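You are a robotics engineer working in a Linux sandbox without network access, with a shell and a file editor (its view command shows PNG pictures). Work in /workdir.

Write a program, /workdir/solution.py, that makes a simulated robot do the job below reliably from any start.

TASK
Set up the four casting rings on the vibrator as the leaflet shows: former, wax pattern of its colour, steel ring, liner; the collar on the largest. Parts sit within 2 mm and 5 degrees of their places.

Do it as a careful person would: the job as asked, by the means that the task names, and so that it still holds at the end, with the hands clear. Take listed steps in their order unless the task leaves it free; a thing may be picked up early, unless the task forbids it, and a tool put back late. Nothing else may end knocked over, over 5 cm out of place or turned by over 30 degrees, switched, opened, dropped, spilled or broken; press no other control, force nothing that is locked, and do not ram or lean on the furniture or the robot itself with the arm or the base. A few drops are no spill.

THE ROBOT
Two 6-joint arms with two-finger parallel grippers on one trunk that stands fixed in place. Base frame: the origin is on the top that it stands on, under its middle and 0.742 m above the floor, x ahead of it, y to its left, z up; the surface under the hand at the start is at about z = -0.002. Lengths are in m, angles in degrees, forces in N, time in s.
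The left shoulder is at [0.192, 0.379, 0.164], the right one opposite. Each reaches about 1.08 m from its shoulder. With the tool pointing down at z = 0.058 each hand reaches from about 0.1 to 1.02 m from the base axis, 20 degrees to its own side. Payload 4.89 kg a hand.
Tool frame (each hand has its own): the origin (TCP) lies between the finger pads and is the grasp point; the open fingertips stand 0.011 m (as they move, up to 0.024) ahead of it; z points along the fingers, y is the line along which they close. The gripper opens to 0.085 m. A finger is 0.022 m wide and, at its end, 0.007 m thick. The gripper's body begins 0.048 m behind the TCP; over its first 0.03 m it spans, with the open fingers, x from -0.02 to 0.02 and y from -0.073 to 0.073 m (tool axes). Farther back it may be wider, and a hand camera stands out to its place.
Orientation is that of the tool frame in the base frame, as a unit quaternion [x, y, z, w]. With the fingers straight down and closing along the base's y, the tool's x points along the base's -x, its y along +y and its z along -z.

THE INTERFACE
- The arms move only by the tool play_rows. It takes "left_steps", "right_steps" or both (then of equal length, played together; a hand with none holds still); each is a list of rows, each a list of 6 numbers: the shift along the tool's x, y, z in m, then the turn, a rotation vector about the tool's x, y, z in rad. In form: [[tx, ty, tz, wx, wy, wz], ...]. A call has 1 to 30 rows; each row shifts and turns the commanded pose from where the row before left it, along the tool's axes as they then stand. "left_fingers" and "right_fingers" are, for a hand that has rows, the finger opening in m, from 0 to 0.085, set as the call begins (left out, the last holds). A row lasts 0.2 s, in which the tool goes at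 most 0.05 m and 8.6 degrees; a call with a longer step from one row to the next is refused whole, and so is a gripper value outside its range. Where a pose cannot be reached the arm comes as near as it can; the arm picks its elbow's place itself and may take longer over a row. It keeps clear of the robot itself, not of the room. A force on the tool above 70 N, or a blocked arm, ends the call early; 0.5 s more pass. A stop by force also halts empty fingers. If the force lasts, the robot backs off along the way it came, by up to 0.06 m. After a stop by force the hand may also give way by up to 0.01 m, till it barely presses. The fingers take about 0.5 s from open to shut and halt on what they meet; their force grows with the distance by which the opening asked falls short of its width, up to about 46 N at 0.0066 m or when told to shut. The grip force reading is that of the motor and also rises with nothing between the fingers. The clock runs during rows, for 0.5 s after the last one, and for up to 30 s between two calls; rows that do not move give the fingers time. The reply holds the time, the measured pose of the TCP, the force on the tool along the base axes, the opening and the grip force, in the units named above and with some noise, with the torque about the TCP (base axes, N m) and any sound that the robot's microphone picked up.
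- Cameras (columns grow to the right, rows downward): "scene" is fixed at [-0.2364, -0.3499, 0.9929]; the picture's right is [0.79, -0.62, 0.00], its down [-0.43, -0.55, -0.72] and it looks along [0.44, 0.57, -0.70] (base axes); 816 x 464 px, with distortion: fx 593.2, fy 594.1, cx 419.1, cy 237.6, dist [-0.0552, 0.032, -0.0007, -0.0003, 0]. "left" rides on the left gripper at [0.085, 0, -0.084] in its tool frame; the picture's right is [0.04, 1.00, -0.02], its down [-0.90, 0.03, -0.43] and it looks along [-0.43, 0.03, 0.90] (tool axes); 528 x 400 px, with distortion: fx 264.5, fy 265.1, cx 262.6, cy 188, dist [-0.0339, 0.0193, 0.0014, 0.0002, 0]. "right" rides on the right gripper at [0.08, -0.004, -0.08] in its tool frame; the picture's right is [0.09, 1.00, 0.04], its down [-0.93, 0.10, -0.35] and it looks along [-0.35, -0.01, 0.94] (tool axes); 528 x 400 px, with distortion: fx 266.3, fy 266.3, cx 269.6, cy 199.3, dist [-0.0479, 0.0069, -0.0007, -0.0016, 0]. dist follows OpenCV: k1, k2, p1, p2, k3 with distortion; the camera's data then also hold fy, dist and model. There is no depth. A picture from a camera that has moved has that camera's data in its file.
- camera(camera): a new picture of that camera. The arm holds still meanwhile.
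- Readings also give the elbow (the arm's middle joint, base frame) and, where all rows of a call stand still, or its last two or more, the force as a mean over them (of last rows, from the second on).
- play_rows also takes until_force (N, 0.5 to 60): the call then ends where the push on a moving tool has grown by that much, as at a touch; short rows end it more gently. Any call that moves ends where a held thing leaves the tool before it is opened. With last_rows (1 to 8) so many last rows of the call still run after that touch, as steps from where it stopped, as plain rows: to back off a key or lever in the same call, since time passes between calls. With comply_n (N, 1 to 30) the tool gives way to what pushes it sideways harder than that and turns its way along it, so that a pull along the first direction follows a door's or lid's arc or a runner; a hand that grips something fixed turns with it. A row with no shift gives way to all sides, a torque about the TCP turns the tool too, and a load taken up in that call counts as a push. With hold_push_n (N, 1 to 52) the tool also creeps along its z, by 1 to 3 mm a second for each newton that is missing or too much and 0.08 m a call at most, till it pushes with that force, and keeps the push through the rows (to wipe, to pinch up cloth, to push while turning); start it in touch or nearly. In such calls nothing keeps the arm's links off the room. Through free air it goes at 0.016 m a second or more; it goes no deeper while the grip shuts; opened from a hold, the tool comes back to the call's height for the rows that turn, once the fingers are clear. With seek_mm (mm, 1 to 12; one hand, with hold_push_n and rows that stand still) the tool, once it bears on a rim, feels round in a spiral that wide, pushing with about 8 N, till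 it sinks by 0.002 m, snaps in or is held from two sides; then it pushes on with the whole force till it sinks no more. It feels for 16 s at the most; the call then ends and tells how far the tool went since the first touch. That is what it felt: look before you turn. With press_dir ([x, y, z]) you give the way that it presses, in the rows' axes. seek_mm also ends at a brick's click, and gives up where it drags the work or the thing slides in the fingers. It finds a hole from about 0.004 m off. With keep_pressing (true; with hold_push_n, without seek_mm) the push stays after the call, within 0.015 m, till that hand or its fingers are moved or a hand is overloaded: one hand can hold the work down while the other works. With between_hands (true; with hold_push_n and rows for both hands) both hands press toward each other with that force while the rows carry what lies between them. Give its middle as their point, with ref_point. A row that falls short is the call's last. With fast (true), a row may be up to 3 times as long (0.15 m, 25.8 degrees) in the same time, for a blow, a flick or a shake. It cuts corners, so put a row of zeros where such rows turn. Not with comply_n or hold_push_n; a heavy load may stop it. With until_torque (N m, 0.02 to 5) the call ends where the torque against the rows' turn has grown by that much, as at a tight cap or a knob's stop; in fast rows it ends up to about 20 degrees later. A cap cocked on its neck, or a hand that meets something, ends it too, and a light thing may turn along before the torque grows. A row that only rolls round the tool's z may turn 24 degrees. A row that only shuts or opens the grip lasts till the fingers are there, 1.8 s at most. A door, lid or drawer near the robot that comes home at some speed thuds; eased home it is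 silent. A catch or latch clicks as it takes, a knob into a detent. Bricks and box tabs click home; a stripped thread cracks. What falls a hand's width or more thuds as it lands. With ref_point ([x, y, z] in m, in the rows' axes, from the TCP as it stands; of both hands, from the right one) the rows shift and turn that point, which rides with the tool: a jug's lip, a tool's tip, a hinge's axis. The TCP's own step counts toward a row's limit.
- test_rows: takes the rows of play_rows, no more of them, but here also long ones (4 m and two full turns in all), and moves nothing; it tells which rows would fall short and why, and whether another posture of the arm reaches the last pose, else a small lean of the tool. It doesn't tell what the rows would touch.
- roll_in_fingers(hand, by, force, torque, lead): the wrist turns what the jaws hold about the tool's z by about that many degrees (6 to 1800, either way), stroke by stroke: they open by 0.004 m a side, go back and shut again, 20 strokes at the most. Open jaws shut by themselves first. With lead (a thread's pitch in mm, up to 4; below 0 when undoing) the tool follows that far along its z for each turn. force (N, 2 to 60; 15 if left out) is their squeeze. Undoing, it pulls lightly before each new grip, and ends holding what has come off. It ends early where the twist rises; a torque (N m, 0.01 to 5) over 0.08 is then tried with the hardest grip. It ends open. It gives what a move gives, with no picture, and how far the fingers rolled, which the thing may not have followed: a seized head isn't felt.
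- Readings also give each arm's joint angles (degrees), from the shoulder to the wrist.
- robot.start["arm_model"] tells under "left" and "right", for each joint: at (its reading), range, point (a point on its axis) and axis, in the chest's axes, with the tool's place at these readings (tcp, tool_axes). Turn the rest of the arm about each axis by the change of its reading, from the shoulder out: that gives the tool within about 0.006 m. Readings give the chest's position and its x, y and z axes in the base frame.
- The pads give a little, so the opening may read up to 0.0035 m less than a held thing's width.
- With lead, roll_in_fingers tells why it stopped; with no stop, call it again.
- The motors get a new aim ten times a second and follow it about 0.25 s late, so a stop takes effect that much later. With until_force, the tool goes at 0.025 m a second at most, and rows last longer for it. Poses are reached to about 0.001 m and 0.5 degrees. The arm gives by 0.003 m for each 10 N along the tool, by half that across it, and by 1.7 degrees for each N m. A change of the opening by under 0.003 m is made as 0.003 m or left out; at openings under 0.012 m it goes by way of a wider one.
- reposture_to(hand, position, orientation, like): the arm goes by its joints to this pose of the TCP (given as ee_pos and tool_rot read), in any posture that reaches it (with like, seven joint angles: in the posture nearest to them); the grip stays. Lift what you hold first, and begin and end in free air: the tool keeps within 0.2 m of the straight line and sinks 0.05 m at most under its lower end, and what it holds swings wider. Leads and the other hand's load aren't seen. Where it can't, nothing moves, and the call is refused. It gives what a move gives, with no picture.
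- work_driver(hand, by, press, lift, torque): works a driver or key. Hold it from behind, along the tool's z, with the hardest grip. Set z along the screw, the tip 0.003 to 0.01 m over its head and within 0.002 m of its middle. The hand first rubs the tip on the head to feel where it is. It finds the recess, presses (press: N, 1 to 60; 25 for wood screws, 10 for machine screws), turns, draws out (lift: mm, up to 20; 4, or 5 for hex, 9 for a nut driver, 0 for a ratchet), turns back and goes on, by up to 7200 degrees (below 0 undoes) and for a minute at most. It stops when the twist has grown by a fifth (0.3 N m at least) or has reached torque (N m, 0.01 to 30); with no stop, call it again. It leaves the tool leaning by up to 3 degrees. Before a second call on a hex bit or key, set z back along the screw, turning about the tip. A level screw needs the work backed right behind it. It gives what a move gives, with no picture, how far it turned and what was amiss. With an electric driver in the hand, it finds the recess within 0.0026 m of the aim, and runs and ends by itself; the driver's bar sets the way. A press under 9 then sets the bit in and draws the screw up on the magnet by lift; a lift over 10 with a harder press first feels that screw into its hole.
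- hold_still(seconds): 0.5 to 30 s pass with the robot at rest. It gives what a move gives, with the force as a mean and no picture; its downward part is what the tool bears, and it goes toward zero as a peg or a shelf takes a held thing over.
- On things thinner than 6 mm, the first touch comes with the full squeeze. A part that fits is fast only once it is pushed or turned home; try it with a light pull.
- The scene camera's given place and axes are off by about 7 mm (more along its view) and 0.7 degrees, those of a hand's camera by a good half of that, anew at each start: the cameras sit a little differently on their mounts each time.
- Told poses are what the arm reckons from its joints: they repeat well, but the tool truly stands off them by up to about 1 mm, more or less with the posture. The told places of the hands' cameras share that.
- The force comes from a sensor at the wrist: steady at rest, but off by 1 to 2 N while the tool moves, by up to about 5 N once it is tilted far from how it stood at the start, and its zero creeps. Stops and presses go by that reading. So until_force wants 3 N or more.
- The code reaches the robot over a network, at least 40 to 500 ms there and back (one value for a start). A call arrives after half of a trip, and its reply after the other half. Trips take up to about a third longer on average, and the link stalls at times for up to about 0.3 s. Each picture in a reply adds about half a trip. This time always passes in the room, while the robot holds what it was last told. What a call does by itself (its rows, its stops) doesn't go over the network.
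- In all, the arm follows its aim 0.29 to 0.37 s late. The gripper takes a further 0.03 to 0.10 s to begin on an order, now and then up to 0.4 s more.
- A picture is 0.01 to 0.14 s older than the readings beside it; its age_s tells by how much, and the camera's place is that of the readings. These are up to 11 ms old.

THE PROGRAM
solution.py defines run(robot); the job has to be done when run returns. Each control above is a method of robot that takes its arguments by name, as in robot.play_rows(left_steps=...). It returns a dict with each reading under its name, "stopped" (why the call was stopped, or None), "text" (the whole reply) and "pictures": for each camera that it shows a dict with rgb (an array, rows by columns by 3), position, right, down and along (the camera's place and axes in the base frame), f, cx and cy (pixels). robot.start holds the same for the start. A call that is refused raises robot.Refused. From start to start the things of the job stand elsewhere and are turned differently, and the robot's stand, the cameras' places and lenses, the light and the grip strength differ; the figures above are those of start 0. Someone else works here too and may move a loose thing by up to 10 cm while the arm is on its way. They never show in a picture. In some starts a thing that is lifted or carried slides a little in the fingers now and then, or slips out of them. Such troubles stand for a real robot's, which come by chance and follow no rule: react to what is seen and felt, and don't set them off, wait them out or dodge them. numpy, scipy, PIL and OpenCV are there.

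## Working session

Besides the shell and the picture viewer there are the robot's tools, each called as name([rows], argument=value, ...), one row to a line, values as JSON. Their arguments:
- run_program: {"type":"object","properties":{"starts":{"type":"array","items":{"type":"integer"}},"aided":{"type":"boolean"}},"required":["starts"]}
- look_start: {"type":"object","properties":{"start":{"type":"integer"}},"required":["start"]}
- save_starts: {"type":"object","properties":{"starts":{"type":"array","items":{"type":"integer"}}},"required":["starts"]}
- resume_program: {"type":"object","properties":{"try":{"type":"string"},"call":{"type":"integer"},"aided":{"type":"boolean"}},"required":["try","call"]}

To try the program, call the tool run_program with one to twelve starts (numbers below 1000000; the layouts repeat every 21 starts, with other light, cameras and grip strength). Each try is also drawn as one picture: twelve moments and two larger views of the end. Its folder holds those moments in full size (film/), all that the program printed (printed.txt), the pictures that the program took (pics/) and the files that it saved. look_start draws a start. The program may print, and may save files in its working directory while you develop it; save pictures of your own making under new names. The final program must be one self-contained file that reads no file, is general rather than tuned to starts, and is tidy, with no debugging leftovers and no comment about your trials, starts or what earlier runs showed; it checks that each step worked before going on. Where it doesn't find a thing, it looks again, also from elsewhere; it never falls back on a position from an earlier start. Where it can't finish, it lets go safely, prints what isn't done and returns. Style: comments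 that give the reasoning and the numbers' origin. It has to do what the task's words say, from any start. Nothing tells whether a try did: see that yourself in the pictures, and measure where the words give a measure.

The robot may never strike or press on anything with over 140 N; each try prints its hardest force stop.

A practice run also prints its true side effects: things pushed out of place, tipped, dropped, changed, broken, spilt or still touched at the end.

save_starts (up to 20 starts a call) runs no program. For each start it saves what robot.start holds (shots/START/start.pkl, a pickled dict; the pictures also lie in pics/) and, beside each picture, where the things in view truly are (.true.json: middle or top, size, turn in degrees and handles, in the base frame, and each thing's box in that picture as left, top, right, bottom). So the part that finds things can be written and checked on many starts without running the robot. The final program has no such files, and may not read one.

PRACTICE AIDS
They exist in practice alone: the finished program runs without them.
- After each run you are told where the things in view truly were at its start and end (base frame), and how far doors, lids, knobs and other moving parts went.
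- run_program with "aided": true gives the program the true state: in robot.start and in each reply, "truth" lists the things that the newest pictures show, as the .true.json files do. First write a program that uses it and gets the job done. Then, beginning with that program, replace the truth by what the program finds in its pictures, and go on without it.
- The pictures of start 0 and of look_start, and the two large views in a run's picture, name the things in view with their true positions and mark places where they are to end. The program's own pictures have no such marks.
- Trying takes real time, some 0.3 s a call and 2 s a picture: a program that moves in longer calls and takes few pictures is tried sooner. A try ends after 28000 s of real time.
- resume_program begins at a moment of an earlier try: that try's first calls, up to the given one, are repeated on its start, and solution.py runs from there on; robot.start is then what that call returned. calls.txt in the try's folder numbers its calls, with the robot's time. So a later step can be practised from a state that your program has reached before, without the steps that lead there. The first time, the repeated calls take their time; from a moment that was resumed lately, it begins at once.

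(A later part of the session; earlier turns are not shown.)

```bash
cd /workdir && cat src/c_*.py
```

```text
# -------------------------------------------------------------------------------------- seeing

# Hue and half its range in degrees, and saturation, in a picture whose greys have been made grey.
# Orange and yellow are kept narrow, since the wooden rack lies between them.
HUES = {"red": (358, 16, 0.55), "orange": (22, 11, 0.58), "yellow": (47, 13, 0.6),
        "green": (138, 40, 0.36), "blue": (218, 25, 0.46)}

# seen: the share of a part's outline that is in sight; match: the share of that which fits.
Sighting = namedtuple("Sighting", "pose match seen")
# A part that is there reaches 0.55 to 1, a bare place up to 0.4.  The more surely a part is
# expected, the less has to be seen of it.
TRACE_MATCH, FAINT_MATCH, FAIR_MATCH, GOOD_MATCH = 0.27, 0.38, 0.45, 0.52
Edges = namedtuple("Edges", "points pixels normals doubt share")


def ramp(values, low, high):
    return np.clip((values - low) / (high - low), 0, 1)


def sample(image, pixels, method=cv2.INTER_LINEAR):
    """The image at any array of pixels.  OpenCV takes under 32768 rows, so they are regrouped."""
    flat = pixels.reshape(-1, 2).astype(np.float32)
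    rows = np.pad(flat, ((0, 256 - len(flat) % 256), (0, 0))).reshape(-1, 256, 2)
    values = cv2.remap(image, rows, None, method).reshape((-1,) + image.shape[2:])
    return values[:len(flat)].reshape(pixels.shape[:-1] + image.shape[2:])


class View:
    """One picture of a hand camera, freed of lens distortion."""

    def __init__(self, picture, hand):
        self.hand = hand
        self.told = camera_pose(picture)
        self.focal = np.array([picture["f"], picture.get("fy", picture["f"])])
        self.centre = np.array([picture["cx"], picture["cy"]])
        self.size = np.array(picture["rgb"].shape[1::-1])
        lens = np.vstack([np.column_stack([np.diag(self.focal), self.centre]), Z])
        maps = cv2.initUndistortRectifyMap(lens, np.array(picture.get("dist", [0.0] * 5), float),
                                           None, lens, self.size.tolist(), cv2.CV_32FC1)
        self.rgb = cv2.remap(picture["rgb"].astype(np.float32), *maps, cv2.INTER_CUBIC,
                             borderMode=cv2.BORDER_REPLICATE).clip(0, 255)
        self.free = np.zeros(self.rgb.shape[:2], np.float32)
        self.free[4:-4, 4:-4] = 1
        for block in hand.blocks():
            if carry_points(inverse(self.pose), block)[:, 2].max() > 0.03:
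                corners = self.project(np.eye(4), block).round().astype(np.int32)
                cv2.fillConvexPoly(self.free, cv2.convexHull(corners), 0)
        self.free = cv2.erode(self.free, np.ones((7, 7)))
        self._find_grain()
        self._balance_colours()

    def _find_grain(self):
        """The edges' directions, at doubled angle and with a length of up to 1 however faint
        they are, since steel on a grey table shows little contrast: sharp, and spread out."""
        light = cv2.GaussianBlur(np.sqrt(self.rgb + 5), (0, 0), 0.7)
        right, down = cv2.Sobel(light, -1, 1, 0), cv2.Sobel(light, -1, 0, 1)
        energy = (right ** 2 + down ** 2).sum(2)
        strongest = cv2.dilate(energy, np.ones((3, 3))) + 8 * np.median(energy) + 0.05
        sharp = np.dstack([(down ** 2 - right ** 2).sum(2), -2 * (right * down).sum(2)])
        sharp /= strongest[..., None]
        self.grain = [np.dstack([field, self.free]).astype(np.float32)
                      for field in (sharp, cv2.GaussianBlur(sharp, (0, 0), 1.5))]

    def _balance_colours(self):
        """Table, plate and leaflet are near grey and fill most of a picture; use them as white."""
        pixels = self.rgb[::4, ::4].reshape(-1, 3) + 5
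        cast = np.median(pixels / pixels.mean(1, keepdims=True), 0)
        self.hsv = cv2.cvtColor(cv2.GaussianBlur((self.rgb + 5) / cast, (0, 0), 0.6), cv2.COLOR_RGB2HSV)
        self.tints = {}

    def tint(self, colour):
        """How well each pixel agrees with a colour, from 0 to 1."""
        if colour not in self.tints:
            hue, depth, value = np.moveaxis(self.hsv, -1, 0)
            if colour == "steel":               # it mirrors its surroundings, but only weakly
                tint = ramp(depth, 0.5, 0.25)
            elif colour == "white":
                tint = ramp(depth, 0.4, 0.2) * ramp(value / np.percentile(value, 99), 0.35, 0.65)
            else:
                middle, half, usual = HUES[colour]
                off = np.abs((hue - middle + 180) % 360 - 180)
                tint = ramp(off, half * 1.25, half * 0.75) * ramp(depth / usual, 0.4, 0.75)
            self.tints[colour] = tint.astype(np.float32)
        return self.tints[colour]

    @property
    def pose(self):
        return self.hand.offset @ self.told @ self.hand.mount

    def project(self, pose, points):
        seen = carry_points(inverse(self.pose) @ pose, points)
        return seen[..., :2] / np.maximum(seen[..., 2:], 0.01) * self.focal + self.centre

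    def shows(self, points, margin=0):
        pixels = self.project(np.eye(4), points)
        return ((pixels > margin) & (pixels < self.size - margin)).all(-1)


def camera_pose(picture):
    axes = np.column_stack([picture["right"], picture["down"], picture["along"]])
    return frame(picture["position"], turn_of(axes))


class Finder:
    """Finds one part in some views.

    A search may shift and turn the part in the axes of a pivot; play holds the standard
    deviations of these six motions.  Squash maps the part's own axes to its shape in a grip."""

    def __init__(self, bench, part, views, squash=np.eye(4)):
        self.bench, self.part, self.views = bench, part, views
        self.shape = bench.sized(squash)
        # Once a liner is told from the rings it only has to be grey, for the hand shades it.
        self.colour = "steel" if part.kind == "liner" and part.pose is not None else part.colour

    def _trace(self, view, poses, count):
        models = poses @ self.shape
        outline = self.part.outline(place_of(inverse(models) @ view.pose), count)
        outer = view.project(models, outline.outer)
        step = view.project(models, outline.outer + outline.step) - outer
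        return outline, outer, view.project(models, outline.inner), step

    def score(self, poses, count, blurred):
        """A quick measure, for many poses at once, of edges and colour along the outline."""
        sums = np.zeros((4, len(poses)))
        middles = carry_points(poses @ self.shape, self.part.height / 2 * Z[None])[:, 0]
        for view in self.views:
            shown = np.flatnonzero(view.shows(middles))
            for first in range(0, len(shown), 1000):
                some = shown[first:first + 1000]
                outline, outer, inner, step = self._trace(view, poses[some], count)
                span = length(step) + 1e-9
                right, down = step[..., 0] / span, step[..., 1] / span
                outside, inside = sample(view.grain[blurred], outer), sample(view.grain[blurred], inner)
                grain = np.where(outline.rim[..., None], (outside + inside) / 2, outside)
                edge = grain[..., 0] * (right ** 2 - down ** 2) + grain[..., 1] * 2 * right * down
                weight = span * outline.seen * (1 + outline.rim)
                weight *= outside[..., 2] / (weight.sum(1, keepdims=True) + 1e-9)
                tint = sample(view.tint(self.colour), (outer + inner) / 2)
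                sums[:, some] += [(weight * value).sum(1) for value in (1, edge, tint, edge * tint)]
        edge, tint, both = sums[1:] / (np.maximum(sums[0], 0.6) + 0.1)
        return 0.2 * tint + 0.5 * edge * tint + 0.5 * both

    def edges(self, view, pose, reach=1.5):
        """Where the picture has each piece of the outline, to a fraction of a pixel.

        Across a piece, the colours should be one blurred step, or two on a rim.  Their levels
        are left free; how well that fits, over shifts of up to reach pixels, gives the shift
        and its doubt."""
        outline, *traced = self._trace(view, pose[None], 48)
        points = np.where(outline.rim[0, :, None], (outline.outer + outline.inner)[0] / 2, outline.outer[0])
        outer, inner, step = (field[0] for field in traced)
        share = length(step) * outline.seen[0] * (1 + 2 * outline.rim[0])
        used = outline.seen[0] & (length(step) > 0.7) & (sample(view.free, outer) > 0.99)
        if view.hand.calibrated:
            places = carry_points(pose @ self.shape, points[used])
            used[used] = ~self.bench.hides(place_of(view.pose), places, self.part)
        if not used.any():
            return None
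        outer, inner, step, rim = outer[used], inner[used], step[used], outline.rim[0, used]
        normals = unit(step[:, ::-1] * [1, -1])
        width = ((outer - inner) * normals).sum(1)
        normals, width = normals * np.where(width < 0, -1, 1)[:, None], np.abs(width) * rim
        across = np.arange(4, -4.1 - min(width.max(), 12), -0.5)
        line = outer[:, None] + across[:, None] * normals[:, None]
        colours = np.mean([sample(view.rgb, line + k * step[:, None], cv2.INTER_CUBIC)
                           for k in (-0.3, 0, 0.3)], 0)
        window = np.clip(reach + 2 + width[:, None] / 2 - np.abs(across + width[:, None] / 2), 0, 1)
        shifts = np.linspace(-reach, reach, 15)
        past = np.broadcast_to(across - shifts[:, None], (len(outer), 15, len(across)))
        blur = 1.3                                      # sqrt(2) times the cameras' 0.9 px
        steps = np.stack([np.ones_like(past), erf(past / blur),
                          erf((past + width[:, None, None]) / blur)], -2) * window[:, None, None]
        colours = colours * window[..., None]
        sums = steps @ colours[:, None]
        levels = np.linalg.solve(steps @ np.swapaxes(steps, -1, -2) + 1e-4 * np.eye(3), sums)
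        misfit = (colours ** 2).sum((1, 2))[:, None] - (levels * sums).sum((2, 3))
        least = misfit.min(1, keepdims=True)
        # Neighbouring samples and the three colours share their errors, about 6 of them each.
        noise = 6 * (least / (3 * (window ** 2).sum(1, keepdims=True)) + 3)
        odds = np.exp((least - misfit) / (2 * noise))
        odds /= odds.sum(1, keepdims=True)
        shift = odds @ shifts
        doubt = np.sqrt(np.maximum(odds @ shifts ** 2 - shift ** 2, 0) + 0.2 ** 2)
        tint = sample(view.tint(self.colour), (outer + inner) / 2 + shift[:, None] * normals)
        doubt[(doubt > 0.55) | (odds[:, 0] + odds[:, -1] > 0.25) | (tint < 0.2)] = np.inf
        pixels = view.project(pose @ self.shape, points[used]) + shift[:, None] * normals
        return Edges(points[used], pixels, normals, doubt, share[used] / share.sum())

    def fit(self, pose, pivot, play, start=np.zeros(6)):
        """Robust least squares on the edges, held toward the given pose as firmly as play says.

        A seventh unknown lets the size give by 0.4 %, the doubt of the kit's figures, so that a
        single picture does not read too much distance out of a part's apparent size."""
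        def moved(amounts):
            return nudged(pose, pivot, amounts[..., :6] * play)

        def misses(amounts):
            growth = 0.004 * amounts[:, 6, None, None]
            top = self.part.height * Z
            return np.concatenate([
                ((view.project(moved(amounts) @ self.shape, e.points + growth * (e.points - top))
                  - e.pixels) * e.normals).sum(-1) for view, e in found], 1)

        amounts = np.append(start, 0.0)
        views = [view for view in self.views if view.shows(place_of(moved(amounts))[None], -40)[0]]
        for reach in (2.0, 1.5, 1.5):
            found = [(view, self.edges(view, moved(amounts), reach)) for view in views]
            found = [(view, e) for view, e in found if e]
            if not found:
                return Sighting(moved(amounts), 0.0, 0.0)
            doubt = np.concatenate([e.doubt for _, e in found])
            for _ in range(5):
                miss = misses(amounts + np.vstack([np.zeros(7), 1e-3 * np.eye(7)])) / doubt
                slopes, trust = (miss[1:] - miss[0]) / 1e-3, 1 / (1 + (miss[0] / 1.5) ** 2)
                amounts -= np.linalg.solve((slopes * trust) @ slopes.T + 4 * np.eye(7),
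                                           (slopes * trust) @ miss[0] + 4 * amounts)
        share = np.concatenate([e.share for _, e in found])
        # A tooth is not quite round: its outline strays from the model's by about 0.3 mm.
        slack = 1.0 if self.part.kind == "pattern" else 0.7
        hits = np.isfinite(doubt) * np.exp(-(misses(amounts[None])[0] / slack) ** 4)
        if self.is_bare(moved(amounts)):
            hits *= 0
        return Sighting(moved(amounts), float(hits @ share / max(share.sum(), 0.3)), share.sum())

    def _pixels(self, view, points):
        """Where some points are in a view, and which of them are in sight."""
        pixels, hidden = view.project(np.eye(4), points), self.bench.hides(place_of(view.pose), points, self.part)
        return pixels, (sample(view.free, pixels) > 0.99) & ~hidden

    def _colours(self, points):
        """Hue, saturation and value of some points in all views; not a number where one is hidden."""
        colours = []
        for view in self.views:
            pixels, shown = self._pixels(view, points)
            colours.append(np.where(shown[:, None], sample(view.hsv, pixels), np.nan))
        return np.reshape(colours, (-1, 3)).T

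    def is_reversed(self, pose):
        """Whether a former's base and open face are the other way round than the pose has them.
        Their outlines are alike, but the base has under 1 % of fine contrast, the other over 2 %."""
        votes = 0
        for view in self.views:
            facing = unit(place_of(inverse(pose) @ view.pose))[2]
            face = grid(self.part.height * (facing > 0) * Z, 0.75 * self.part.radius, MM)
            pixels, shown = self._pixels(view, carry_points(pose @ self.shape, face))
            if abs(facing) > 0.3 and shown.mean() > 0.5:
                sharp, soft = (sample(cv2.GaussianBlur(view.hsv[..., 2], (0, 0), blur), pixels[shown])
                               for blur in (1, 2.5))
                votes += facing * np.sign(np.abs(sharp - soft).mean() - 0.014 * soft.mean())
        return votes < 0

    def is_bare(self, pose):
        """Whether what looks like the part at this pose is only the place that it goes into."""
        bench, part = self.bench, self.part
        if part.kind == "liner":
            # An empty ring's inner edge looks like a liner's rim.  But its bore mirrors the former,
            # with a saturation of 0.3 to 0.9, where a liner's stays under 0.2.
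            bore = circle((part.height - 7 * MM) * Z, part.radius - part.wall, 24)
            depths = self._colours(carry_points(pose @ self.shape, bore))[1]
            return (depths > 0.26).sum() > 0.5 * np.isfinite(depths).sum()
        if part.kind == "pattern" and bench.support(part).placed and bench.is_near_home(part, pose):
            # An empty socket looks like a hub.  But its top is about twice as bright as its hole.
            former = bench.sized(bench.support(part).pose)
            top, hole = (self._colours(carry_points(former, circle(SOCKET[2] * Z, radius, 12)))[2]
                         for radius in (SOCKET[0] - SOCKET[1] / 2, SOCKET[0] / 3))
            return (top > 1.3 * hole).sum() > 0.75 * np.isfinite(top + hole).sum()
        return False

    def near(self, pose, play, pivot=None, trials=600):
        """The best fit within about twice the play: a narrowing random search, then the fit."""
        if pivot is None:
            pivot = frame(carry_points(pose @ self.shape, self.part.height * 0.7 * Z[None])[0])
        chance, best = np.random.default_rng(0), np.zeros((1, 6))
        for stage, spread in enumerate((1.2, 0.5, 0.25, 0.12, 0.06)):
            count = trials if stage == 0 else trials // 2
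            amounts = best[np.arange(count) % len(best)] + spread * chance.standard_normal((count, 6))
            amounts = np.vstack([best, amounts])
            poses = nudged(pose, pivot, amounts * play)
            scores = self.score(poses, 24, blurred=stage < 3) - 0.002 * (amounts ** 2).sum(1)
            best = amounts[np.argsort(-scores)[:10 - 2 * stage]]
        return self.fit(pose, pivot, play, best[0])

    def simplest(self, pose, plays, pivot=None):
        """The fit with the least of these plays, unless one with more is clearly better."""
        best = None
        for play, trials, margin in zip(plays, (150, 1000, 3000), (0, 0.15, 0.25)):
            sighting = self.near(pose, play, pivot, trials)
            if best is None or sighting.match > best.match + margin:
                best = sighting
            if best.match > 0.8:
                break
        return best

    def among(self, poses, play, wanted):
        """The best few sightings, well apart, that start from any of a great many poses."""
        poses = poses[np.argsort(-self.score(poses, 12, blurred=True))]
        # Only the best of each small cell goes on, or one large patch of colour takes all places.
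        cells = np.round(self.bench.middle(self.part, poses)[:, :2] / (6 * MM))
        poses = poses[np.sort(np.unique(cells, axis=0, return_index=True)[1])[:120]]
        pivots = frame(self.bench.middle(self.part, poses))[:, None]
        motions = np.random.default_rng(0).standard_normal((25, 6)) * play
        poses = nudged(poses[:, None], pivots, motions).reshape(-1, 4, 4)
        poses = poses[np.argsort(-self.score(poses, 24, blurred=True))]
        sightings = []
        while len(poses) and len(sightings) < wanted:
            sightings.append(self.near(poses[0], play, trials=150))
            middles = self.bench.middle(self.part, poses)
            poses = poses[length(middles - middles[0]) > 12 * MM]
        return sorted(sightings, key=lambda sighting: -sighting.match)


def play_of(level, height, lean=0.0, yaw=0.0):
    """Play in mm and degrees: in the two level directions, in height, in lean and in yaw."""
    return np.array([level * MM, level * MM, height * MM, lean * DEG, lean * DEG, yaw * DEG])
```

```bash
cd /workdir && cat src/d_*.py src/e_*.py
```

```text
# ----------------------------------------------------------------------------------- the robot
# Link lengths are those of robot.start["arm_model"]; thicknesses are read off the pictures and
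# set so that they agree with what test_rows allows.

UPPER_ARM, FOREARM, WRIST_LINK, TOOL_LENGTH = 0.425, 0.392, 0.1, 0.2421
SHOULDER_OFFSET, ELBOW_OFFSET, WRIST_OFFSET = 0.138, 0.007, 0.134       # out of the arm's plane
DRUM_LENGTH, DRUM_RADIUS = 0.208, 0.062                                 # the shoulder's housing
MAST = (np.array([0.015, 0, 0.05]), np.array([-0.2, 0, 0.8]), 0.04)
DOWN = turned(Y, np.pi)                                                 # the fingers point down
FULLY_OPEN = 0.085


class Setback(Exception):
    """A step did not work out; the hand has to let go safely and try again."""


class Stopped(Setback):
    """A move ended early."""


def fingertip(opening):
    """How far the tips stand ahead of the TCP.  They swing on 57.5 mm links, which gives the
    stated 11 mm when open and 24 mm when shut."""
    return np.sqrt(0.0575 ** 2 - (opening / 2 - 0.0057) ** 2) - 0.033


def finger_blocks(opening):
    """The corners of convex blocks that cover each finger's pad and its links."""
    # Sections: distance behind the tip, half width, and inner and outer face from the pad, in mm.
    pad = ((0, 11, 0, 8), (7, 11, 0, 14), (38, 11, 0, 17))
    links = ((30, 12, 6, 16), (45, 20, 2, 33), (95, 20, -10, 40))
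    return [np.array([[x * half * MM, side * (opening / 2 + y * MM), fingertip(opening) - back * MM]
                      for back, half, *faces in sections for x in (-1, 1) for y in faces])
            for side in (-1, 1) for sections in (pad, links)]


def gripper_balls(opening):
    """Balls (x, y, z, radius in the tool's axes) that stand for fingers, body and camera."""
    finger = [(x, y, 0.5, 0.5) for x in (-10.5, 0, 10.5) for y in (0.5, 7.5)]
    finger += [(x, 7, back, 7) for x in (-5, 5) for back in (11, 22)]
    finger += [(x, y, back, y) for x in (-5, 5) for y, back in ((11, 34), (17, 48))]
    balls = [(x * MM, side * (opening / 2 + y * MM), fingertip(opening) - back * MM, radius * MM)
             for side in (-1, 1) for x, y, back, radius in finger]
    balls += [(0, side * (0.042 + opening / 10), -0.068, 0.025) for side in (-1, 0, 1)]
    balls += [(0, 0, -0.105, 0.045), (-0.032, 0, -0.104, 0.032), (0.05, 0, -0.11, 0.02)]
    return np.array(balls + [(0.085, 0, -0.098, 0.021)])


class Hand:
    """One arm with its gripper and camera."""

    def __init__(self, link, name):
        self.link, self.name = link, name
        self.side = 1 if name == "right" else -1
        start = link.robot.start
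        self.shoulder = np.add(start["chest position"], start["arm_model"][name]["point"][0])
        self.offset = np.eye(4)         # from where this arm reckons things to where the left does
        self.mount = np.eye(4)          # from the camera's told pose to its true one
        self.calibrated = False
        self.aim = self.pose            # the commanded pose, from which rows go on
        self.asked = FULLY_OPEN
        self.camera = inverse(self.pose) @ camera_pose(start["pictures"][name])
        self.held = self.grip = None    # the part in the fingers, and its pose in the tool's axes

    def reading(self, key):
        return self.link.readings[f"{self.name}_{key}"]

    @property
    def pose(self):
        turn = Rotation.from_quat(self.reading("tool_rot")).as_rotvec()
        return self.offset @ frame(self.reading("ee_pos"), turn)

    @property
    def opening(self):
        return self.reading("grip_width")

    def posture(self, poses):
        """Inverse kinematics with the elbow up.  Returns the joints' leeway (0 at the end of a
        range, 1 at a safe distance from it), the angle of the last joint, and the links as rods
        (start, end, radius) from the foot to the wrist."""
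        tool = poses[..., :3, 2]
        wrist = place_of(poses) - TOOL_LENGTH * tool
        out = wrist - self.shoulder
        swing = np.arcsin(np.minimum(WRIST_OFFSET / length(out[..., :2]), 1))
        ahead = radial(np.arctan2(out[..., 1], out[..., 0]) - self.side * swing)
        inward = self.side * np.cross(Z, ahead)
        link = unit(self.side * np.cross(tool, inward))
        knee = wrist - WRIST_LINK * link
        far, high = ((knee - self.shoulder) * ahead).sum(-1), (knee - self.shoulder)[..., 2]
        cosine = (far ** 2 + high ** 2 - UPPER_ARM ** 2 - FOREARM ** 2) / (2 * UPPER_ARM * FOREARM)
        bend = np.arccos(np.clip(cosine, -1, 1))
        lift = np.arctan2(far, high) - np.arctan2(FOREARM * np.sin(bend), UPPER_ARM + FOREARM * cosine)
        upper = UPPER_ARM * (np.sin(lift)[..., None] * ahead + along(Z, np.cos(lift)))
        roll = np.arctan2((link * poses[..., :3, 1]).sum(-1), -(link * poses[..., :3, 0]).sum(-1))
        shoulder = self.shoulder + 0 * inward
        root, elbow = shoulder + SHOULDER_OFFSET * inward, shoulder + ELBOW_OFFSET * inward + upper
        cuff = knee - (WRIST_OFFSET - ELBOW_OFFSET) * inward
        rods = [(shoulder - 0.12 * Z, shoulder - 0.115 * Z, 0.075), (shoulder - 0.1 * Z, shoulder + 0.02 * Z, 0.054),
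                (shoulder, root + 0.02 * inward, 0.054), (root, root + upper, 0.064),
                (root + upper, elbow, 0.055), (elbow, cuff, 0.04),
                (cuff - 0.02 * inward, knee, 0.04), (knee - 0.02 * link, wrist, 0.04),
                (wrist - 0.02 * tool, wrist + 0.09 * tool, 0.04)]
        # The elbow's range is 2 to 164 degrees and the roll's 175 either way.  The arm also
        # follows badly when stretched, over its own foot, or with the tool along the elbow's axis.
        leeway = np.min([(bend / DEG - 2) / 18, (164 - bend / DEG) / 3, (175 - np.abs(roll) / DEG) / 9,
                         (72 - swing / DEG) / 9, (0.96 - np.abs((tool * inward).sum(-1))) / 0.06], 0)
        return leeway, roll, rods

    def blocks(self):
        """The corners of convex blocks round what the camera may see of its own arm."""
        blocks = [carry_points(self.pose, block) for block in finger_blocks(self.opening)]
        ball = unit(np.array(list(itertools.product((-1, 0, 1), repeat=3))))
        for start, end, radius in self.posture(self.pose)[2][2:4]:
            middles = np.linspace(start, end, 6)[:, None]
            blocks += [(middles[k:k + 2] + 1.15 * radius * ball).reshape(-1, 3) for k in range(5)]
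        return blocks

    def play(self, poses, opening=None, **options):
        """Go through the poses, one row each.  Returns why that stopped early, or None."""
        rows = self._rows(poses)
        way = length(rows[:, :3]).sum()
        if opening is not None:
            options[f"{self.name}_fingers"] = self.asked = float(np.clip(opening, 0, FULLY_OPEN))
        for first in range(0, len(rows), 30):
            options[f"{self.name}_steps"] = rows[first:first + 30].tolist()
            self.link.readings = self.link.call("play_rows", **options)
            self.aim, stopped = poses[:first + 30][-1], self.link.readings["stopped"]
            miss = inverse(self.aim) @ self.pose
            # Poses are reached to 1 mm and 0.5 degrees, and that angle puts a way off by 1 % of
            # its length.  A miss far beyond both means that the arm fell short.
            if stopped or length(place_of(miss)) > 5 * MM + 0.01 * way or length(turn_of(miss)) > 2.5 * DEG:
                self.aim = self.pose
                return stopped or "the arm fell short"
        if way > 0.01:
            # Half of a miss is taken for an error of the aim; the rest is the joints sticking.
            self.aim = self.aim @ frame(place_of(miss) / 2, turn_of(miss) / 2)
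        return None

    def _rows(self, poses):
        steps = inverse(np.concatenate([self.aim[None], poses[:-1]])) @ poses
        return np.hstack([place_of(steps), turn_of(steps)])

    def allows(self, poses, last=1):
        """Whether the robot's own check passes a way.  That takes 30 rows, so all but the last
        few poses are thinned out."""
        kept = np.append(np.linspace(0, len(poses) - 1, 31 - last).round(), len(poses) - 1 - np.arange(last))
        rows = self._rows(poses[np.unique(kept).astype(int)])
        reply = self.link.call("test_rows", **{f"{self.name}_steps": rows.tolist()})
        return "fall short" not in reply["text"]

    def slide(self, goal, step, **options):
        """Go straight to a pose nearby, so far in a row."""
        return self.play(straight(self.aim, goal, step), **options)

    def fingers(self, opening):
        self.play(np.array([self.aim] * 3), opening)

    def look(self):
        """A picture is up to 0.14 s older than its pose, so rest for a row first."""
        self.play(self.aim[None])
        if self.held:
            self.held.pose = self.pose @ self.grip
        return View(self.link.call("camera", camera=self.name)["pictures"][self.name], self)


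class Link:
    """The robot and its latest readings, which both hands share."""

    def __init__(self, robot):
        self.robot, self.readings = robot, robot.start

    def call(self, control, **arguments):
        try:
            return getattr(self.robot, control)(**arguments)
        except self.robot.Refused as refusal:
            raise Setback(f"{control} was refused: {refusal}") from refusal


def straight(start, goal, step):
    shift, turn = place_of(goal) - place_of(start), turn_of(inverse(start) @ goal)
    rows = int(max(length(shift) / step, length(turn) / (6 * DEG))) + 1
    shares = np.arange(1, rows + 1) / rows
    return frame(along(shift, shares)) @ start @ turned(turn, shares)


def swing(hand, start, goal, laps, timing, step):
    """The way from start to goal round the arm's own foot, with so many extra turns of yaw.  With
    a timing of -1 the tool turns before it goes, with 1 after, and with 0 as it goes.
    Yaw and lean change separately, so that a part that is upright at both ends stays upright."""
    ends = np.array([place_of(start), place_of(goal)]) - hand.shoulder
    bearings, radii = np.arctan2(ends[:, 1], ends[:, 0]), length(ends[:, :2])
    first, last = frame(turn=turn_of(start)), frame(turn=turn_of(goal))
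    yaw = yaw_of(last @ first.T) + 2 * np.pi * laps
    lean = turn_of(first.T @ turned(Z, -yaw) @ last)
    way = length(np.array([np.ptp(bearings) * radii.max(), np.ptp(radii), np.ptp(ends[:, 2])]))
    going, turning = int(way / step) + 1, int((abs(yaw) + length(lean)) / (8 * DEG)) + 1
    rows = np.arange(going + turning if timing else max(going, turning)) + 1
    gone = done = rows / len(rows)
    if timing:
        gone = np.clip((rows - turning * (timing < 0)) / going, 0, 1)
        done = np.clip((rows - going * (timing > 0)) / turning, 0, 1)
    bearing, radius, height = (np.interp(gone, [0, 1], ends) for ends in (bearings, radii, ends[:, 2]))
    places = hand.shoulder + radius[:, None] * radial(bearing) + along(Z, height)
    return frame(places, along(Z, yaw * done)) @ first @ turned(lean, done)


class Arms:
    """Both hands, and their ways through free air."""

    def __init__(self, robot, bench):
        link = Link(robot)
        self.bench, self.hands = bench, [Hand(link, "left"), Hand(link, "right")]

    def other(self, hand):
        return self.hands[1 - self.hands.index(hand)]

    def rest_pose(self, hand):
        """Where a hand waits.  The left arm swings back, which turns its drum away from the parts
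        by its foot; but if the drum would sweep the vibrator on the way, it waits high in front."""
        if hand.name == "right":
            offset, yaw = [0.33, 0.17, 0.2], 0
        elif self.drum_gap(hand, radial(np.arange(-90, 90, 3) * DEG), self.bench.is_due).min() > 6 * MM:
            offset, yaw = [-0.38, 0.27, 0.2], 160
        else:
            offset, yaw = [0.33, 0.13, 0.42], 40
        return frame(hand.shoulder + offset, yaw * DEG * Z) @ DOWN

    def drum_gap(self, hand, directions, counts):
        """How far the drum, pointing in each direction, is from those parts on the vibrator that count."""
        bench, gap = self.bench, np.ones(directions.shape[:-1])
        for part in filter(counts, bench.parts):
            top = place_of(bench.home(part)) + part.height * bench.scale * Z - hand.shoulder
            radius = part.radius * bench.scale
            if length(top[:2]) - radius < DRUM_LENGTH + DRUM_RADIUS:
                aside = np.maximum(np.abs(directions @ np.cross(Z, top)) - radius, 0)
                excess = [np.abs(directions @ top - DRUM_LENGTH / 2) - DRUM_LENGTH / 2 - radius,
                          np.hypot(aside, top[2]) - DRUM_RADIUS]
                gap = np.minimum(gap, box_distance(np.stack(excess, -1)))
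        return gap

    def balls(self, opening, part=None, grip=None):
        """The gripper's balls, with points round both ends of the part that it holds."""
        balls = gripper_balls(opening)
        if part is None:
            return balls
        disc = np.vstack([circle(0, part.radius, 10), np.zeros(3)])
        points = carry_points(self.bench.sized(grip), np.vstack([disc, disc + part.height * Z]))
        return np.vstack([balls, np.pad(points, ((0, 0), (0, 1)))])

    def gap(self, poses, balls, without=()):
        """How far the balls stay from the things on the bench, at each pose of the tool."""
        return (self.bench.distance(carry_points(poses, balls[:, :3]), without) - balls[:, 3]).min(-1)

    def freedom(self, hand, poses, other_pose=None):
        """The room that is left before the arm meets the robot or the bench.  The robot's own
        check keeps 22 mm between its links; this agrees with it to about 10 mm, so goals may go
        down to -8 mm, ways out of them to -20 mm, and test_rows has the last word.  The leeway
        of the joints and of the drum is put on the same scale."""
        leeway, _, rods = hand.posture(poses)
        drum = self.drum_gap(hand, unit(rods[2][1] - rods[2][0]), lambda part: part.placed)
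        leeway = np.minimum(leeway, drum / (4 * MM))
        other = self.other(hand)
        other_pose = self.rest_pose(other) if other_pose is None else other_pose
        other_gripper = (place_of(other_pose), place_of(other_pose @ frame(-0.1 * Z)), 0.1)
        body = rods[:4] + other.posture(other_pose)[2] + [other_gripper, MAST]
        wrist = np.stack([a + (b - a) * share for a, b, _ in rods[6:] for share in np.linspace(0, 1, 4)], -2)
        balls = gripper_balls(0.06)
        balls = balls[balls[:, 3] > 5 * MM]
        points = np.concatenate([wrist, carry_points(poses, balls[:, :3])], -2)
        radii = np.concatenate([np.full(wrist.shape[-2], 0.04), balls[:, 3]])
        gaps = [(rod_distance(points, a, b) - radii - radius).min(-1) for a, b, radius in body]
        gaps.append(rod_distance(rods[4][0][..., None, :], *MAST[:2])[..., 0] - MAST[2] - rods[4][2])
        joints = np.concatenate([wrist, rods[5][0][..., None, :]], -2)
        room = np.minimum(np.min(gaps, 0) - 0.022, self.bench.distance(joints).min(-1) - 0.075)
        return np.minimum(room, np.interp(leeway, (0, 1, 1.5), (-0.02, -0.008, 0.1), left=-1))

    def ways(self, hand, start, goal, balls, load, other_pose=None):
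        """Ways up, across and down, the lowest first.  They pass 12 mm clear, or with a load as far
        as that can slide in the fingers, and over the tallest loose part, which may have been moved."""
        clear, step = (18 * MM, 0.02) if load else (12 * MM, 0.04)
        lowest = [(carry_points(end, balls[:, :3])[:, 2] - balls[:, 3]).min() for end in (start, goal)]
        at_start, at_goal = self.freedom(hand, np.array([start, goal]), other_pose)
        if at_goal < -0.02:
            return
        needed = min(np.clip(min(at_start, at_goal) - 6 * MM, -0.02, 6 * MM), at_start - MM)
        first = max(self.bench.table + 0.07 * self.bench.scale, min(lowest))
        for level in np.arange(first, max(first, 0.36) + 0.01, 0.012):
            up, over = (raised(end, max(level - low, 0)) for end, low in zip((start, goal), lowest))
            if self.freedom(hand, np.array([up, over]), other_pose).min() < needed:
                continue
            for timing, laps in itertools.product((0, -1, 1), (0, -1, 1)):
                across = np.concatenate([up[None], swing(hand, up, over, laps, timing, 0.015)])
                if (np.abs(np.diff(hand.posture(across)[1])).max() < np.pi      # no way past the roll's end
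                        and self.gap(across[1:], balls, [load]).min() > clear
                        and self.freedom(hand, across, other_pose).min() > needed):
                    # The arm follows late and would cut the corners, so it rests a row in each.
                    yield np.concatenate([straight(start, up, step), up[None],
                                          swing(hand, up, over, laps, timing, step), over[None],
                                          straight(over, goal, step)])

    def way_to(self, hand, goal, opening=0.0):
        """A way that the robot's own check passes: direct, or else out to where there is most
        room, half the arm's reach from its foot, and in again.  None if there is none."""
        def legs(start, end):
            return self.ways(hand, start, end, balls, hand.held, self.other(hand).pose)

        balls = self.balls(max(opening, hand.opening), hand.held, hand.grip)
        for way in itertools.islice(legs(hand.aim, goal), 8):
            if hand.allows(way):
                return way
        stops = [frame(hand.shoulder + 0.42 * unit((place_of(end) - hand.shoulder) * (X + Y)) + 0.12 * Z,
                       turn_of(end)) for end in (hand.aim, goal)]
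        detour = []
        for start, end in zip([hand.aim] + stops, stops + [goal]):
            detour.append(next(legs(start, end), None))
            if detour[-1] is None:
                return None
        return np.concatenate(detour) if hand.allows(np.concatenate(detour)) else None

    def travel(self, hand, goal, opening=None):
        """Take a hand to a pose in free air.  Returns False, without moving it, if it has no way."""
        way = self.way_to(hand, goal, opening or 0.0)
        if way is None:
            return False
        stopped = hand.play(way, opening)
        if stopped:
            raise Stopped(stopped)
        return True

    def resting(self, hand):
        return length(place_of(hand.pose) - place_of(self.rest_pose(hand))) < 0.02

    def by_readiness(self):
        """The hands that can measure, the one that is out first."""
        return sorted((hand for hand in self.hands if hand.calibrated), key=self.resting)

    def rest(self, hand):
        if not self.resting(hand) and not self.travel(hand, self.rest_pose(hand)):
            raise Setback(f"the {hand.name} hand has no way to its rest")

    def look_at(self, hand, point, distance, slant=0.0, yaw=None):
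        """A view of a point, as nearly as the arm can from that distance and with the line of
        sight slanted that much from upright; None if it cannot get there at all."""
        # A little above the middle of the picture, where the fingers are not in the way.
        sight = hand.camera[:3, :3] @ unit(Z - 0.12 * Y)
        yaws, tilts, farther = (values.ravel() for values in np.meshgrid(
            np.arange(0, 360, 20) * DEG, np.arange(-36, 37, 12) * DEG, [1, 1.2, 1.5]))
        turns = turned(Z, yaws) @ DOWN @ turned(Y, np.arctan2(-sight[0], sight[2]) - slant + tilts)
        poses = frame(point) @ turns @ frame(-place_of(hand.camera) - along(sight, distance * farther))
        off_yaw = (np.abs(wrapped(yaws - yaw_of(hand.pose @ DOWN))) / 2 if yaw is None
                   else np.abs(wrapped(yaws - yaw)) * 2)
        cost = off_yaw + np.abs(tilts) * 5 + farther * 4
        usable = (self.freedom(hand, poses) > 18 * MM) & (self.gap(poses, self.balls(FULLY_OPEN)) > 25 * MM)
        for pose in poses[usable][np.argsort(cost[usable])[:6]]:
            self.rest(self.other(hand))
            try:
                if self.travel(hand, pose, FULLY_OPEN):
                    return hand.look()
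            except Stopped:                             # other views will have to do
                break
        return None
```

```bash
cd /workdir && cat src/f_*.py
```

```text
# ---------------------------------------------------------------------------------- the survey

def seen_again(bench, part, views):
    """A loose part's pose, measured anew where it was last seen; None if it is gone from there."""
    # The height and lean of a part that stands are known better than pictures tell them.  One
    # that lies shows less of its rims.
    play, needed = ((play_of(2, 0, 0, part.twist(3 * DEG) / DEG), FAIR_MATCH) if lean_of(part.pose) < 1e-6
                    else (play_of(1, 0.5, 1.5, 3), TRACE_MATCH))
    sighting = Finder(bench, part, views).near(part.pose, play)
    if sighting.match >= FAIR_MATCH:
        return sighting.pose
    return part.pose if sighting.match >= needed or sighting.seen < 0.25 else None


def seen_home(bench, part, views, needed):
    """Look whether a part sits in its place, and note the answer."""
    finder, home, yaw = Finder(bench, part, views), bench.home(part), part.twist(2 * DEG) / DEG
    if part.kind == "liner":
        # Its rim hardly shows inside the ring.  So the ring has to be there with a pale bore, and
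        # no liner may be seen to stand out of it.
        pose, match, _ = Finder(bench, bench.support(part), views).near(home, play_of(0.4, 0))
        higher = finder.among(raised(pose, np.arange(10, 55) * MM), play_of(0.3, 0.5), 1)[0]
        stands_out = higher.match > GOOD_MATCH and higher.pose[2, 3] > home[2, 3] + 8.5 * MM
        part.placed = match > TRACE_MATCH and not (stands_out or finder.is_bare(pose))
    else:
        pose, match, _ = finder.simplest(home, [play_of(0.6, 0.6, 0.7, yaw), play_of(1.5, 3, 3, 3 * yaw)])
        part.placed = match > needed and bench.is_home(part, pose)
    part.lost = not part.placed
    if part.placed:
        part.pose = frame((bench.middle(part, pose) - place_of(home)) * (X + Y)) @ home
    return part.placed


class Surveyor:
    """Calibrates the cameras and finds the things on the bench."""

    def __init__(self, arms):
        self.arms, self.bench = arms, arms.bench

    def find_vibrator(self):
        """Look down on the table before each arm in turn, till the seats are seen."""
        for ahead, inward in ((0.3, 0.1), (0.3, 0.3), (0.3, -0.1), (0.42, 0.2), (0.42, 0.0)):
            for hand in self.arms.hands:
                point = hand.shoulder * (X + Y) + [ahead, hand.side * inward, 0]
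                view = self.arms.look_at(hand, point, 0.45, 10 * DEG)
                if view and self._find_seats(view, point):
                    return
        raise Setback("the vibrator was not found")

    def _find_seats(self, view, point):
        bench, best = self.bench, (0.0,)
        for bench.scale in np.arange(0.86, 1.15, 0.07):
            poses = frame(grid(point + VIBRATOR[2] * bench.scale * Z, 0.26, 4 * MM))
            found = [Finder(bench, seat, [view]).among(poses, play_of(2, 8), 2)[0] for seat in bench.seats]
            best = max(best, (sum(s.match for s in found), bench.scale, found), key=lambda entry: entry[0])
        if best[0] < 4 * 0.5:
            return False
        _, bench.scale, found = best
        for seat, sighting in zip(bench.seats, found):
            seat.pose = sighting.pose
        if self._fit_vibrator() < 8 * MM:
            bench.fence_in()
            return True
        bench.boxes.clear()
        for seat in bench.seats:
            seat.pose = None
        return False

    def _fit_vibrator(self):
        """Set the vibrator's pose from its seats.  Returns the worst seat's distance from its place."""
        bench = self.bench
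        places = np.array([place_of(seat.pose) for seat in bench.seats]) * (X + Y)
        offsets = places - places.mean(0)
        yaw = np.arctan2(np.cross(SEAT_PLACES, offsets)[:, 2].sum(), (SEAT_PLACES * offsets).sum())
        bench.vibrator = frame(places.mean(0) + bench.table * Z, yaw * Z)
        bench.stand_box("vibrator", places.mean(0), VIBRATOR)
        return length((carry_points(bench.sized(bench.vibrator), SEAT_PLACES) - places)[:, :2]).max()

    def calibrate(self, hand):
        """Look at the seats from all round.  Different yaws show how the camera sits across the
        tool, different slants how it sits along it, and looking past them how it is turned."""
        middle = place_of(self.bench.vibrator) + VIBRATOR[2] * Z
        out = middle - hand.shoulder
        bearing, views = np.arctan2(out[1], out[0]), []
        for farther in (0.0, 0.05):
            for yaw, slant, distance, aside in ((-120, 20, 0.16, 0), (-80, -15, 0.23, 0.07),
                                                (-60, 40, 0.2, 0), (0, 5, 0.22, -0.08), (60, 35, 0.23, 0.06),
                                                (100, -10, 0.18, 0), (140, 20, 0.16, 0)):
                yaw = bearing + yaw * DEG
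                point = middle + aside * radial(yaw + np.pi / 2)
                views.append(self.arms.look_at(hand, point, distance + farther, slant * DEG, yaw))
            if self._adjust(hand, [view for view in views if view]):
                hand.calibrated = True
                return

    def _adjust(self, hand, views):
        """Bundle adjustment.  The first hand also fixes the kit's scale, the table's height and
        the seats; the second one only how far its own reckoning is off from that."""
        bench, first = self.bench, not self.arms.other(hand).calibrated
        scale, places = bench.scale, np.array([place_of(seat.pose)[:2] for seat in bench.seats])

        def misses(unknowns):                           # all in mm, mrad or thousandths
            hand.mount = frame(unknowns[:3] * MM, unknowns[3:6] * MM)
            if first:
                bench.scale, bench.table = scale + unknowns[6] * MM, unknowns[7] * MM
                for seat, place in zip(bench.seats, places + unknowns[8:].reshape(4, 2) * MM):
                    seat.pose = frame([*place, bench.table + VIBRATOR[2] * bench.scale])
            else:
                hand.offset = frame(unknowns[6:] * MM)
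            return np.concatenate([unknowns / 20] + [
                ((view.project(bench.sized(seat.pose), e.points) - e.pixels) * e.normals).sum(1) / e.doubt
                for view, seat, e in found])

        unknowns = np.zeros(16 if first else 9)
        for play, trials in ((play_of(7, 9), 2000), (play_of(1, 1), 100), (play_of(0.3, 0.3), 20)):
            found = []
            for view, seat in itertools.product(views, bench.seats):
                finder = Finder(bench, seat, [view])
                sighting = finder.near(seat.pose, play, trials=trials)
                if sighting.match > 0.5:
                    found.append((view, seat, finder.edges(view, sighting.pose)))
            if len(found) < 12:
                return False
            unknowns = least_squares(misses, unknowns, loss="soft_l1").x
            misses(unknowns)
        self._fit_vibrator()
        return True

    def views_of(self, aims):
        """A view for each aim (the arguments of look_at), by the hand that is out if it can."""
        views = [None] * len(aims)
        for hand in self.arms.by_readiness():
            views = [view or self.arms.look_at(hand, *aim) for view, aim in zip(views, aims)]
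        return [view for view in views if view]

    def find_parts(self):
        """Look round the vibrator, then farther out and with the other hand, till all are found."""
        bench = self.bench
        for (reach, count), hand in itertools.product(((0.16, 7), (0.27, 9)), self.arms.hands):
            missing = [part for part in bench.parts if part.lost]
            if missing and hand.calibrated:
                points = circle(place_of(bench.vibrator), reach, count)
                views = [self.arms.look_at(hand, point, 0.29) for point in points]
                self._find_standing(missing, [view for view in views if view], reach + 0.18)
        bench.fence_in()

    def _find_standing(self, parts, views, reach):
        """Find parts that stand upright on the table or in the rack.  Tubes of neighbouring sizes
        look much alike, so the best matches choose first and no two share a place.  The yellow
        pattern looks like a gold crown, so it comes last and has to be in the others' rack."""
        bench, racked = self.bench, [part for part in self.bench.parts if part.kind == "pattern"]
        for in_rack in (False, True):
            spots = grid(place_of(bench.vibrator), reach, 3 * MM) + in_rack * RACK_FOOT * bench.scale * Z
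            spots = spots[bench.distance(spots + 12 * MM * Z, as_seen=True) > 0]
            poses = frame(spots, yaw_of(bench.vibrator) * Z)
            offers = [(sighting, part) for part in parts if (part in racked) == in_rack
                      for sighting in Finder(bench, part, views).among(poses, play_of(1.5, 0, 0, 20 * in_rack), 4)]
            for sighting, part in sorted(offers, key=lambda offer: (in_rack * offer[1].size, -offer[0].match)):
                place = place_of(sighting.pose)
                stray = in_rack and any(length(place - place_of(other.pose)) > 3.5 * RACK_PIECE[0]
                                        for other in racked if not other.lost)
                if part.lost and sighting.match > GOOD_MATCH and not stray and bench.has_room(part, sighting.pose):
                    part.pose = part.first_pose = bench.upright(part, place, yaw_of(sighting.pose))
                    part.lost = False
                    if in_rack:
                        bench.stand_box(part.name, place, RACK_PIECE)

    def survey(self):
        """Does whatever of the survey is not done yet."""
        if not self.bench.boxes:
            self.find_vibrator()
        for hand in sorted(self.arms.hands, key=self.arms.resting):
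            if not hand.calibrated:
                self.calibrate(hand)
        if not self.arms.by_readiness():
            raise Setback("the cameras could not be calibrated")
        self.find_parts()

    def check_loose_parts(self):
        """Look whether the loose parts are still where they were, and find any that is not."""
        views = self.views_of([(point, 0.29) for point in circle(place_of(self.bench.vibrator), 0.16, 7)])
        for part in self.bench.parts:
            if not (part.lost or part.placed) and seen_again(self.bench, part, views) is None:
                part.lost = True
                Search(self, part).run()

    def review(self):
        """Look whether the vibrator and the uppermost part of each set are still in place."""
        bench = self.bench
        middle = place_of(bench.vibrator) + 0.09 * Z
        views = self.views_of([(middle, 0.19, 22 * DEG, yaw * DEG) for yaw in (-100, 20, 140)])
        if not views:
            return
        found = [Finder(bench, seat, views).among(frame(grid(place_of(seat.pose), 0.12, 3 * MM)),
                                                  play_of(1.5, 0), 2)[0] for seat in bench.seats]
        shifts = [place_of(sighting.pose) - place_of(seat.pose) for seat, sighting in zip(bench.seats, found)]
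        if min(sighting.match for sighting in found) > GOOD_MATCH and length(np.array(shifts)).max() > 1.5 * MM:
            for part in bench.seats + [part for part in bench.parts if part.placed]:
                part.pose = frame(shifts[part.size]) @ part.pose
            self._fit_vibrator()
        for part in reversed(bench.parts):
            if part.placed and not bench.is_covered(part) and not seen_home(bench, part, views, FAINT_MATCH):
                Search(self, part).run()


class Search:
    """The search for one part that was moved, has fallen or was missed."""

    PLAY = play_of(2, 3, 10, 10)                        # half the steps between the poses tried

    def __init__(self, surveyor, part):
        self.surveyor, self.arms, self.bench, self.part = surveyor, surveyor.arms, surveyor.bench, part

    def run(self):
        """Look round where it was last, then ever wider.  Returns whether it was found."""
        bench, part = self.bench, self.part
        home, middle = bench.home(part), place_of(bench.vibrator)
        last = middle if part.pose is None else place_of(part.pose) * (X + Y) + bench.table * Z
        known = [pose for pose in (home, part.pose, part.first_pose) if pose is not None]
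        examined = []
        for centre, reach, count in ((last, 0.05, 3), (last, 0.18, 6), (middle, 0.2, 7), (middle, 0.38, 11)):
            points = circle(centre + 0.03 * Z, reach, count)
            finder = Finder(bench, part, self.surveyor.views_of([(point, 0.27) for point in points]))
            leads = finder.among(self._resting_poses(finder, grid(centre, reach + 0.15, 3.5 * MM)), self.PLAY, 6)
            leads += [finder.near(pose, play_of(1.5, 1.5, 2, 5)) for pose in known]
            best, best_views = Sighting(None, 0.0, 0.0), []
            for lead in sorted(leads, key=lambda sighting: -sighting.match)[:4]:
                place = bench.middle(part, lead.pose)
                if lead.match > max(TRACE_MATCH, best.match - 0.2) and all(length(place - old) > 0.012 for old in examined):
                    examined.append(place)
                    views = self._look_closely(place)
                    sighting = self._measure(lead.pose, views)
                    if sighting.match > best.match:
                        best, best_views = sighting, views
            if best.match > GOOD_MATCH:
                if not (bench.is_near_home(part, best.pose) and seen_home(bench, part, best_views, best.match - 0.12)):
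                    part.pose, part.lost = best.pose, False
                    bench.fence_in()
                return True
        # It is nowhere else, so a fainter sign of it in its place will do.
        return seen_home(bench, part, self._look_closely(bench.middle(part, home)), FAIR_MATCH)

    def _resting_poses(self, finder, spots):
        """All the ways it could lie at those of the spots that show its colour."""
        bench, part, turns = self.bench, self.part, self.part.attitudes()
        girth = HUB[0, 0] if part.kind == "pattern" else part.radius
        heights = (np.abs(turns[:, 2, 2]) * part.height / 2 + np.sin(lean_of(turns)) * girth) * bench.scale
        # The leaflet is left out, since it has pictures of the parts on it.
        spots = bench.floor(part, spots[bench.behind(spots) < LEAFLET_FOOT[1]])
        if part.kind in ("former", "pattern"):          # the others show the table through their middle
            points, tint, count = spots + heights.min() * Z, 0, 0
            for view in finder.views:
                pixels = view.project(np.eye(4), points)
                tint, count = tint + sample(view.tint(part.colour), pixels), count + sample(view.free, pixels)
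            spots = spots[np.argsort(-tint / (count + np.ones(len(spots))))[:1200]]
        poses = bench.about_middle(part, spots[:, None] + along(Z, heights), turns).reshape(-1, 4, 4)
        return poses[bench.has_room(part, poses)]

    def _look_closely(self, point):
        """Views from three sides; with the other hand too, if the first cannot get round it."""
        views = []
        for hand in self.arms.by_readiness():
            views += filter(None, [self.arms.look_at(hand, point, 0.16, 27 * DEG, yaw * DEG)
                                   for yaw in (-100, 20, 140)])
            sights = [unit(place_of(view.pose) - point) for view in views]
            if any(one @ other < np.cos(25 * DEG) for one in sights for other in sights):
                break
        return views

    def _is_reversed(self, finder, pose, kept):
        """Whether a fit has the part's ends the wrong way round.  A ring or liner has its top at the
        higher end.  So has the collar, unless it was felt to be otherwise."""
        if self.part.kind == "former":
            return finder.is_reversed(pose)
        upward = Z + 2 * kept[:3, 2] * (self.part.kind == "collar")
        return self.part.kind != "pattern" and pose[:3, 2] @ upward < 0

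    def _measure(self, lead, views):
        """The best fit near a lead, from its most promising attitudes."""
        bench, part, turns = self.bench, self.part, self.part.attitudes()
        finder = Finder(bench, part, views)
        middles = np.concatenate([grid(bench.middle(part, lead) + height * MM * Z, 7 * MM, 2.3 * MM)
                                  for height in (-8, -4, 0, 4, 8)])
        poses = bench.about_middle(part, middles[:, None], turns)
        scores = finder.score(poses.reshape(-1, 4, 4), 18, blurred=True).reshape(poses.shape[:2])
        starts = [poses[scores[:, turn].argmax(), turn] for turn in np.argsort(-scores.max(0))[:6]]
        # In doubt, it has kept the attitude that it had.
        kept = lead if part.pose is None else bench.about_middle(part, bench.middle(part, lead),
                                                                 frame(turn=turn_of(part.pose)))
        best = max((finder.near(pose, self.PLAY) for pose in [lead, kept] + starts),
                   key=lambda s: s.match + 0.05 * (lean_of(inverse(kept) @ s.pose) < 20 * DEG))
        best = max(best, finder.near(best.pose, self.PLAY / 3), key=lambda s: s.match)
        if self._is_reversed(finder, best.pose, kept):
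            best = best._replace(pose=finder.near(bench.end_for_end(part, best.pose), self.PLAY / 4).pose)
        # If it stands on a known level, that gives its height and lean better than the pictures.
        levels = [bench.table + height * bench.scale for height in (0, RACK_FOOT, VIBRATOR[2])]
        level = min(levels + [bench.home(part)[2, 3]], key=lambda height: abs(height - best.pose[2, 3]))
        if lean_of(best.pose) < 7 * DEG and abs(level - best.pose[2, 3]) < 4 * MM:
            upright = bench.upright(part, [*bench.middle(part, best.pose)[:2], level], yaw_of(best.pose))
            standing = finder.near(upright, play_of(1, 0, 0, part.twist(3 * DEG) / DEG))
            if standing.match > best.match - 0.1:
                best = best._replace(pose=standing.pose)
        return best if bench.has_room(part, best.pose) else best._replace(match=0.0)
```

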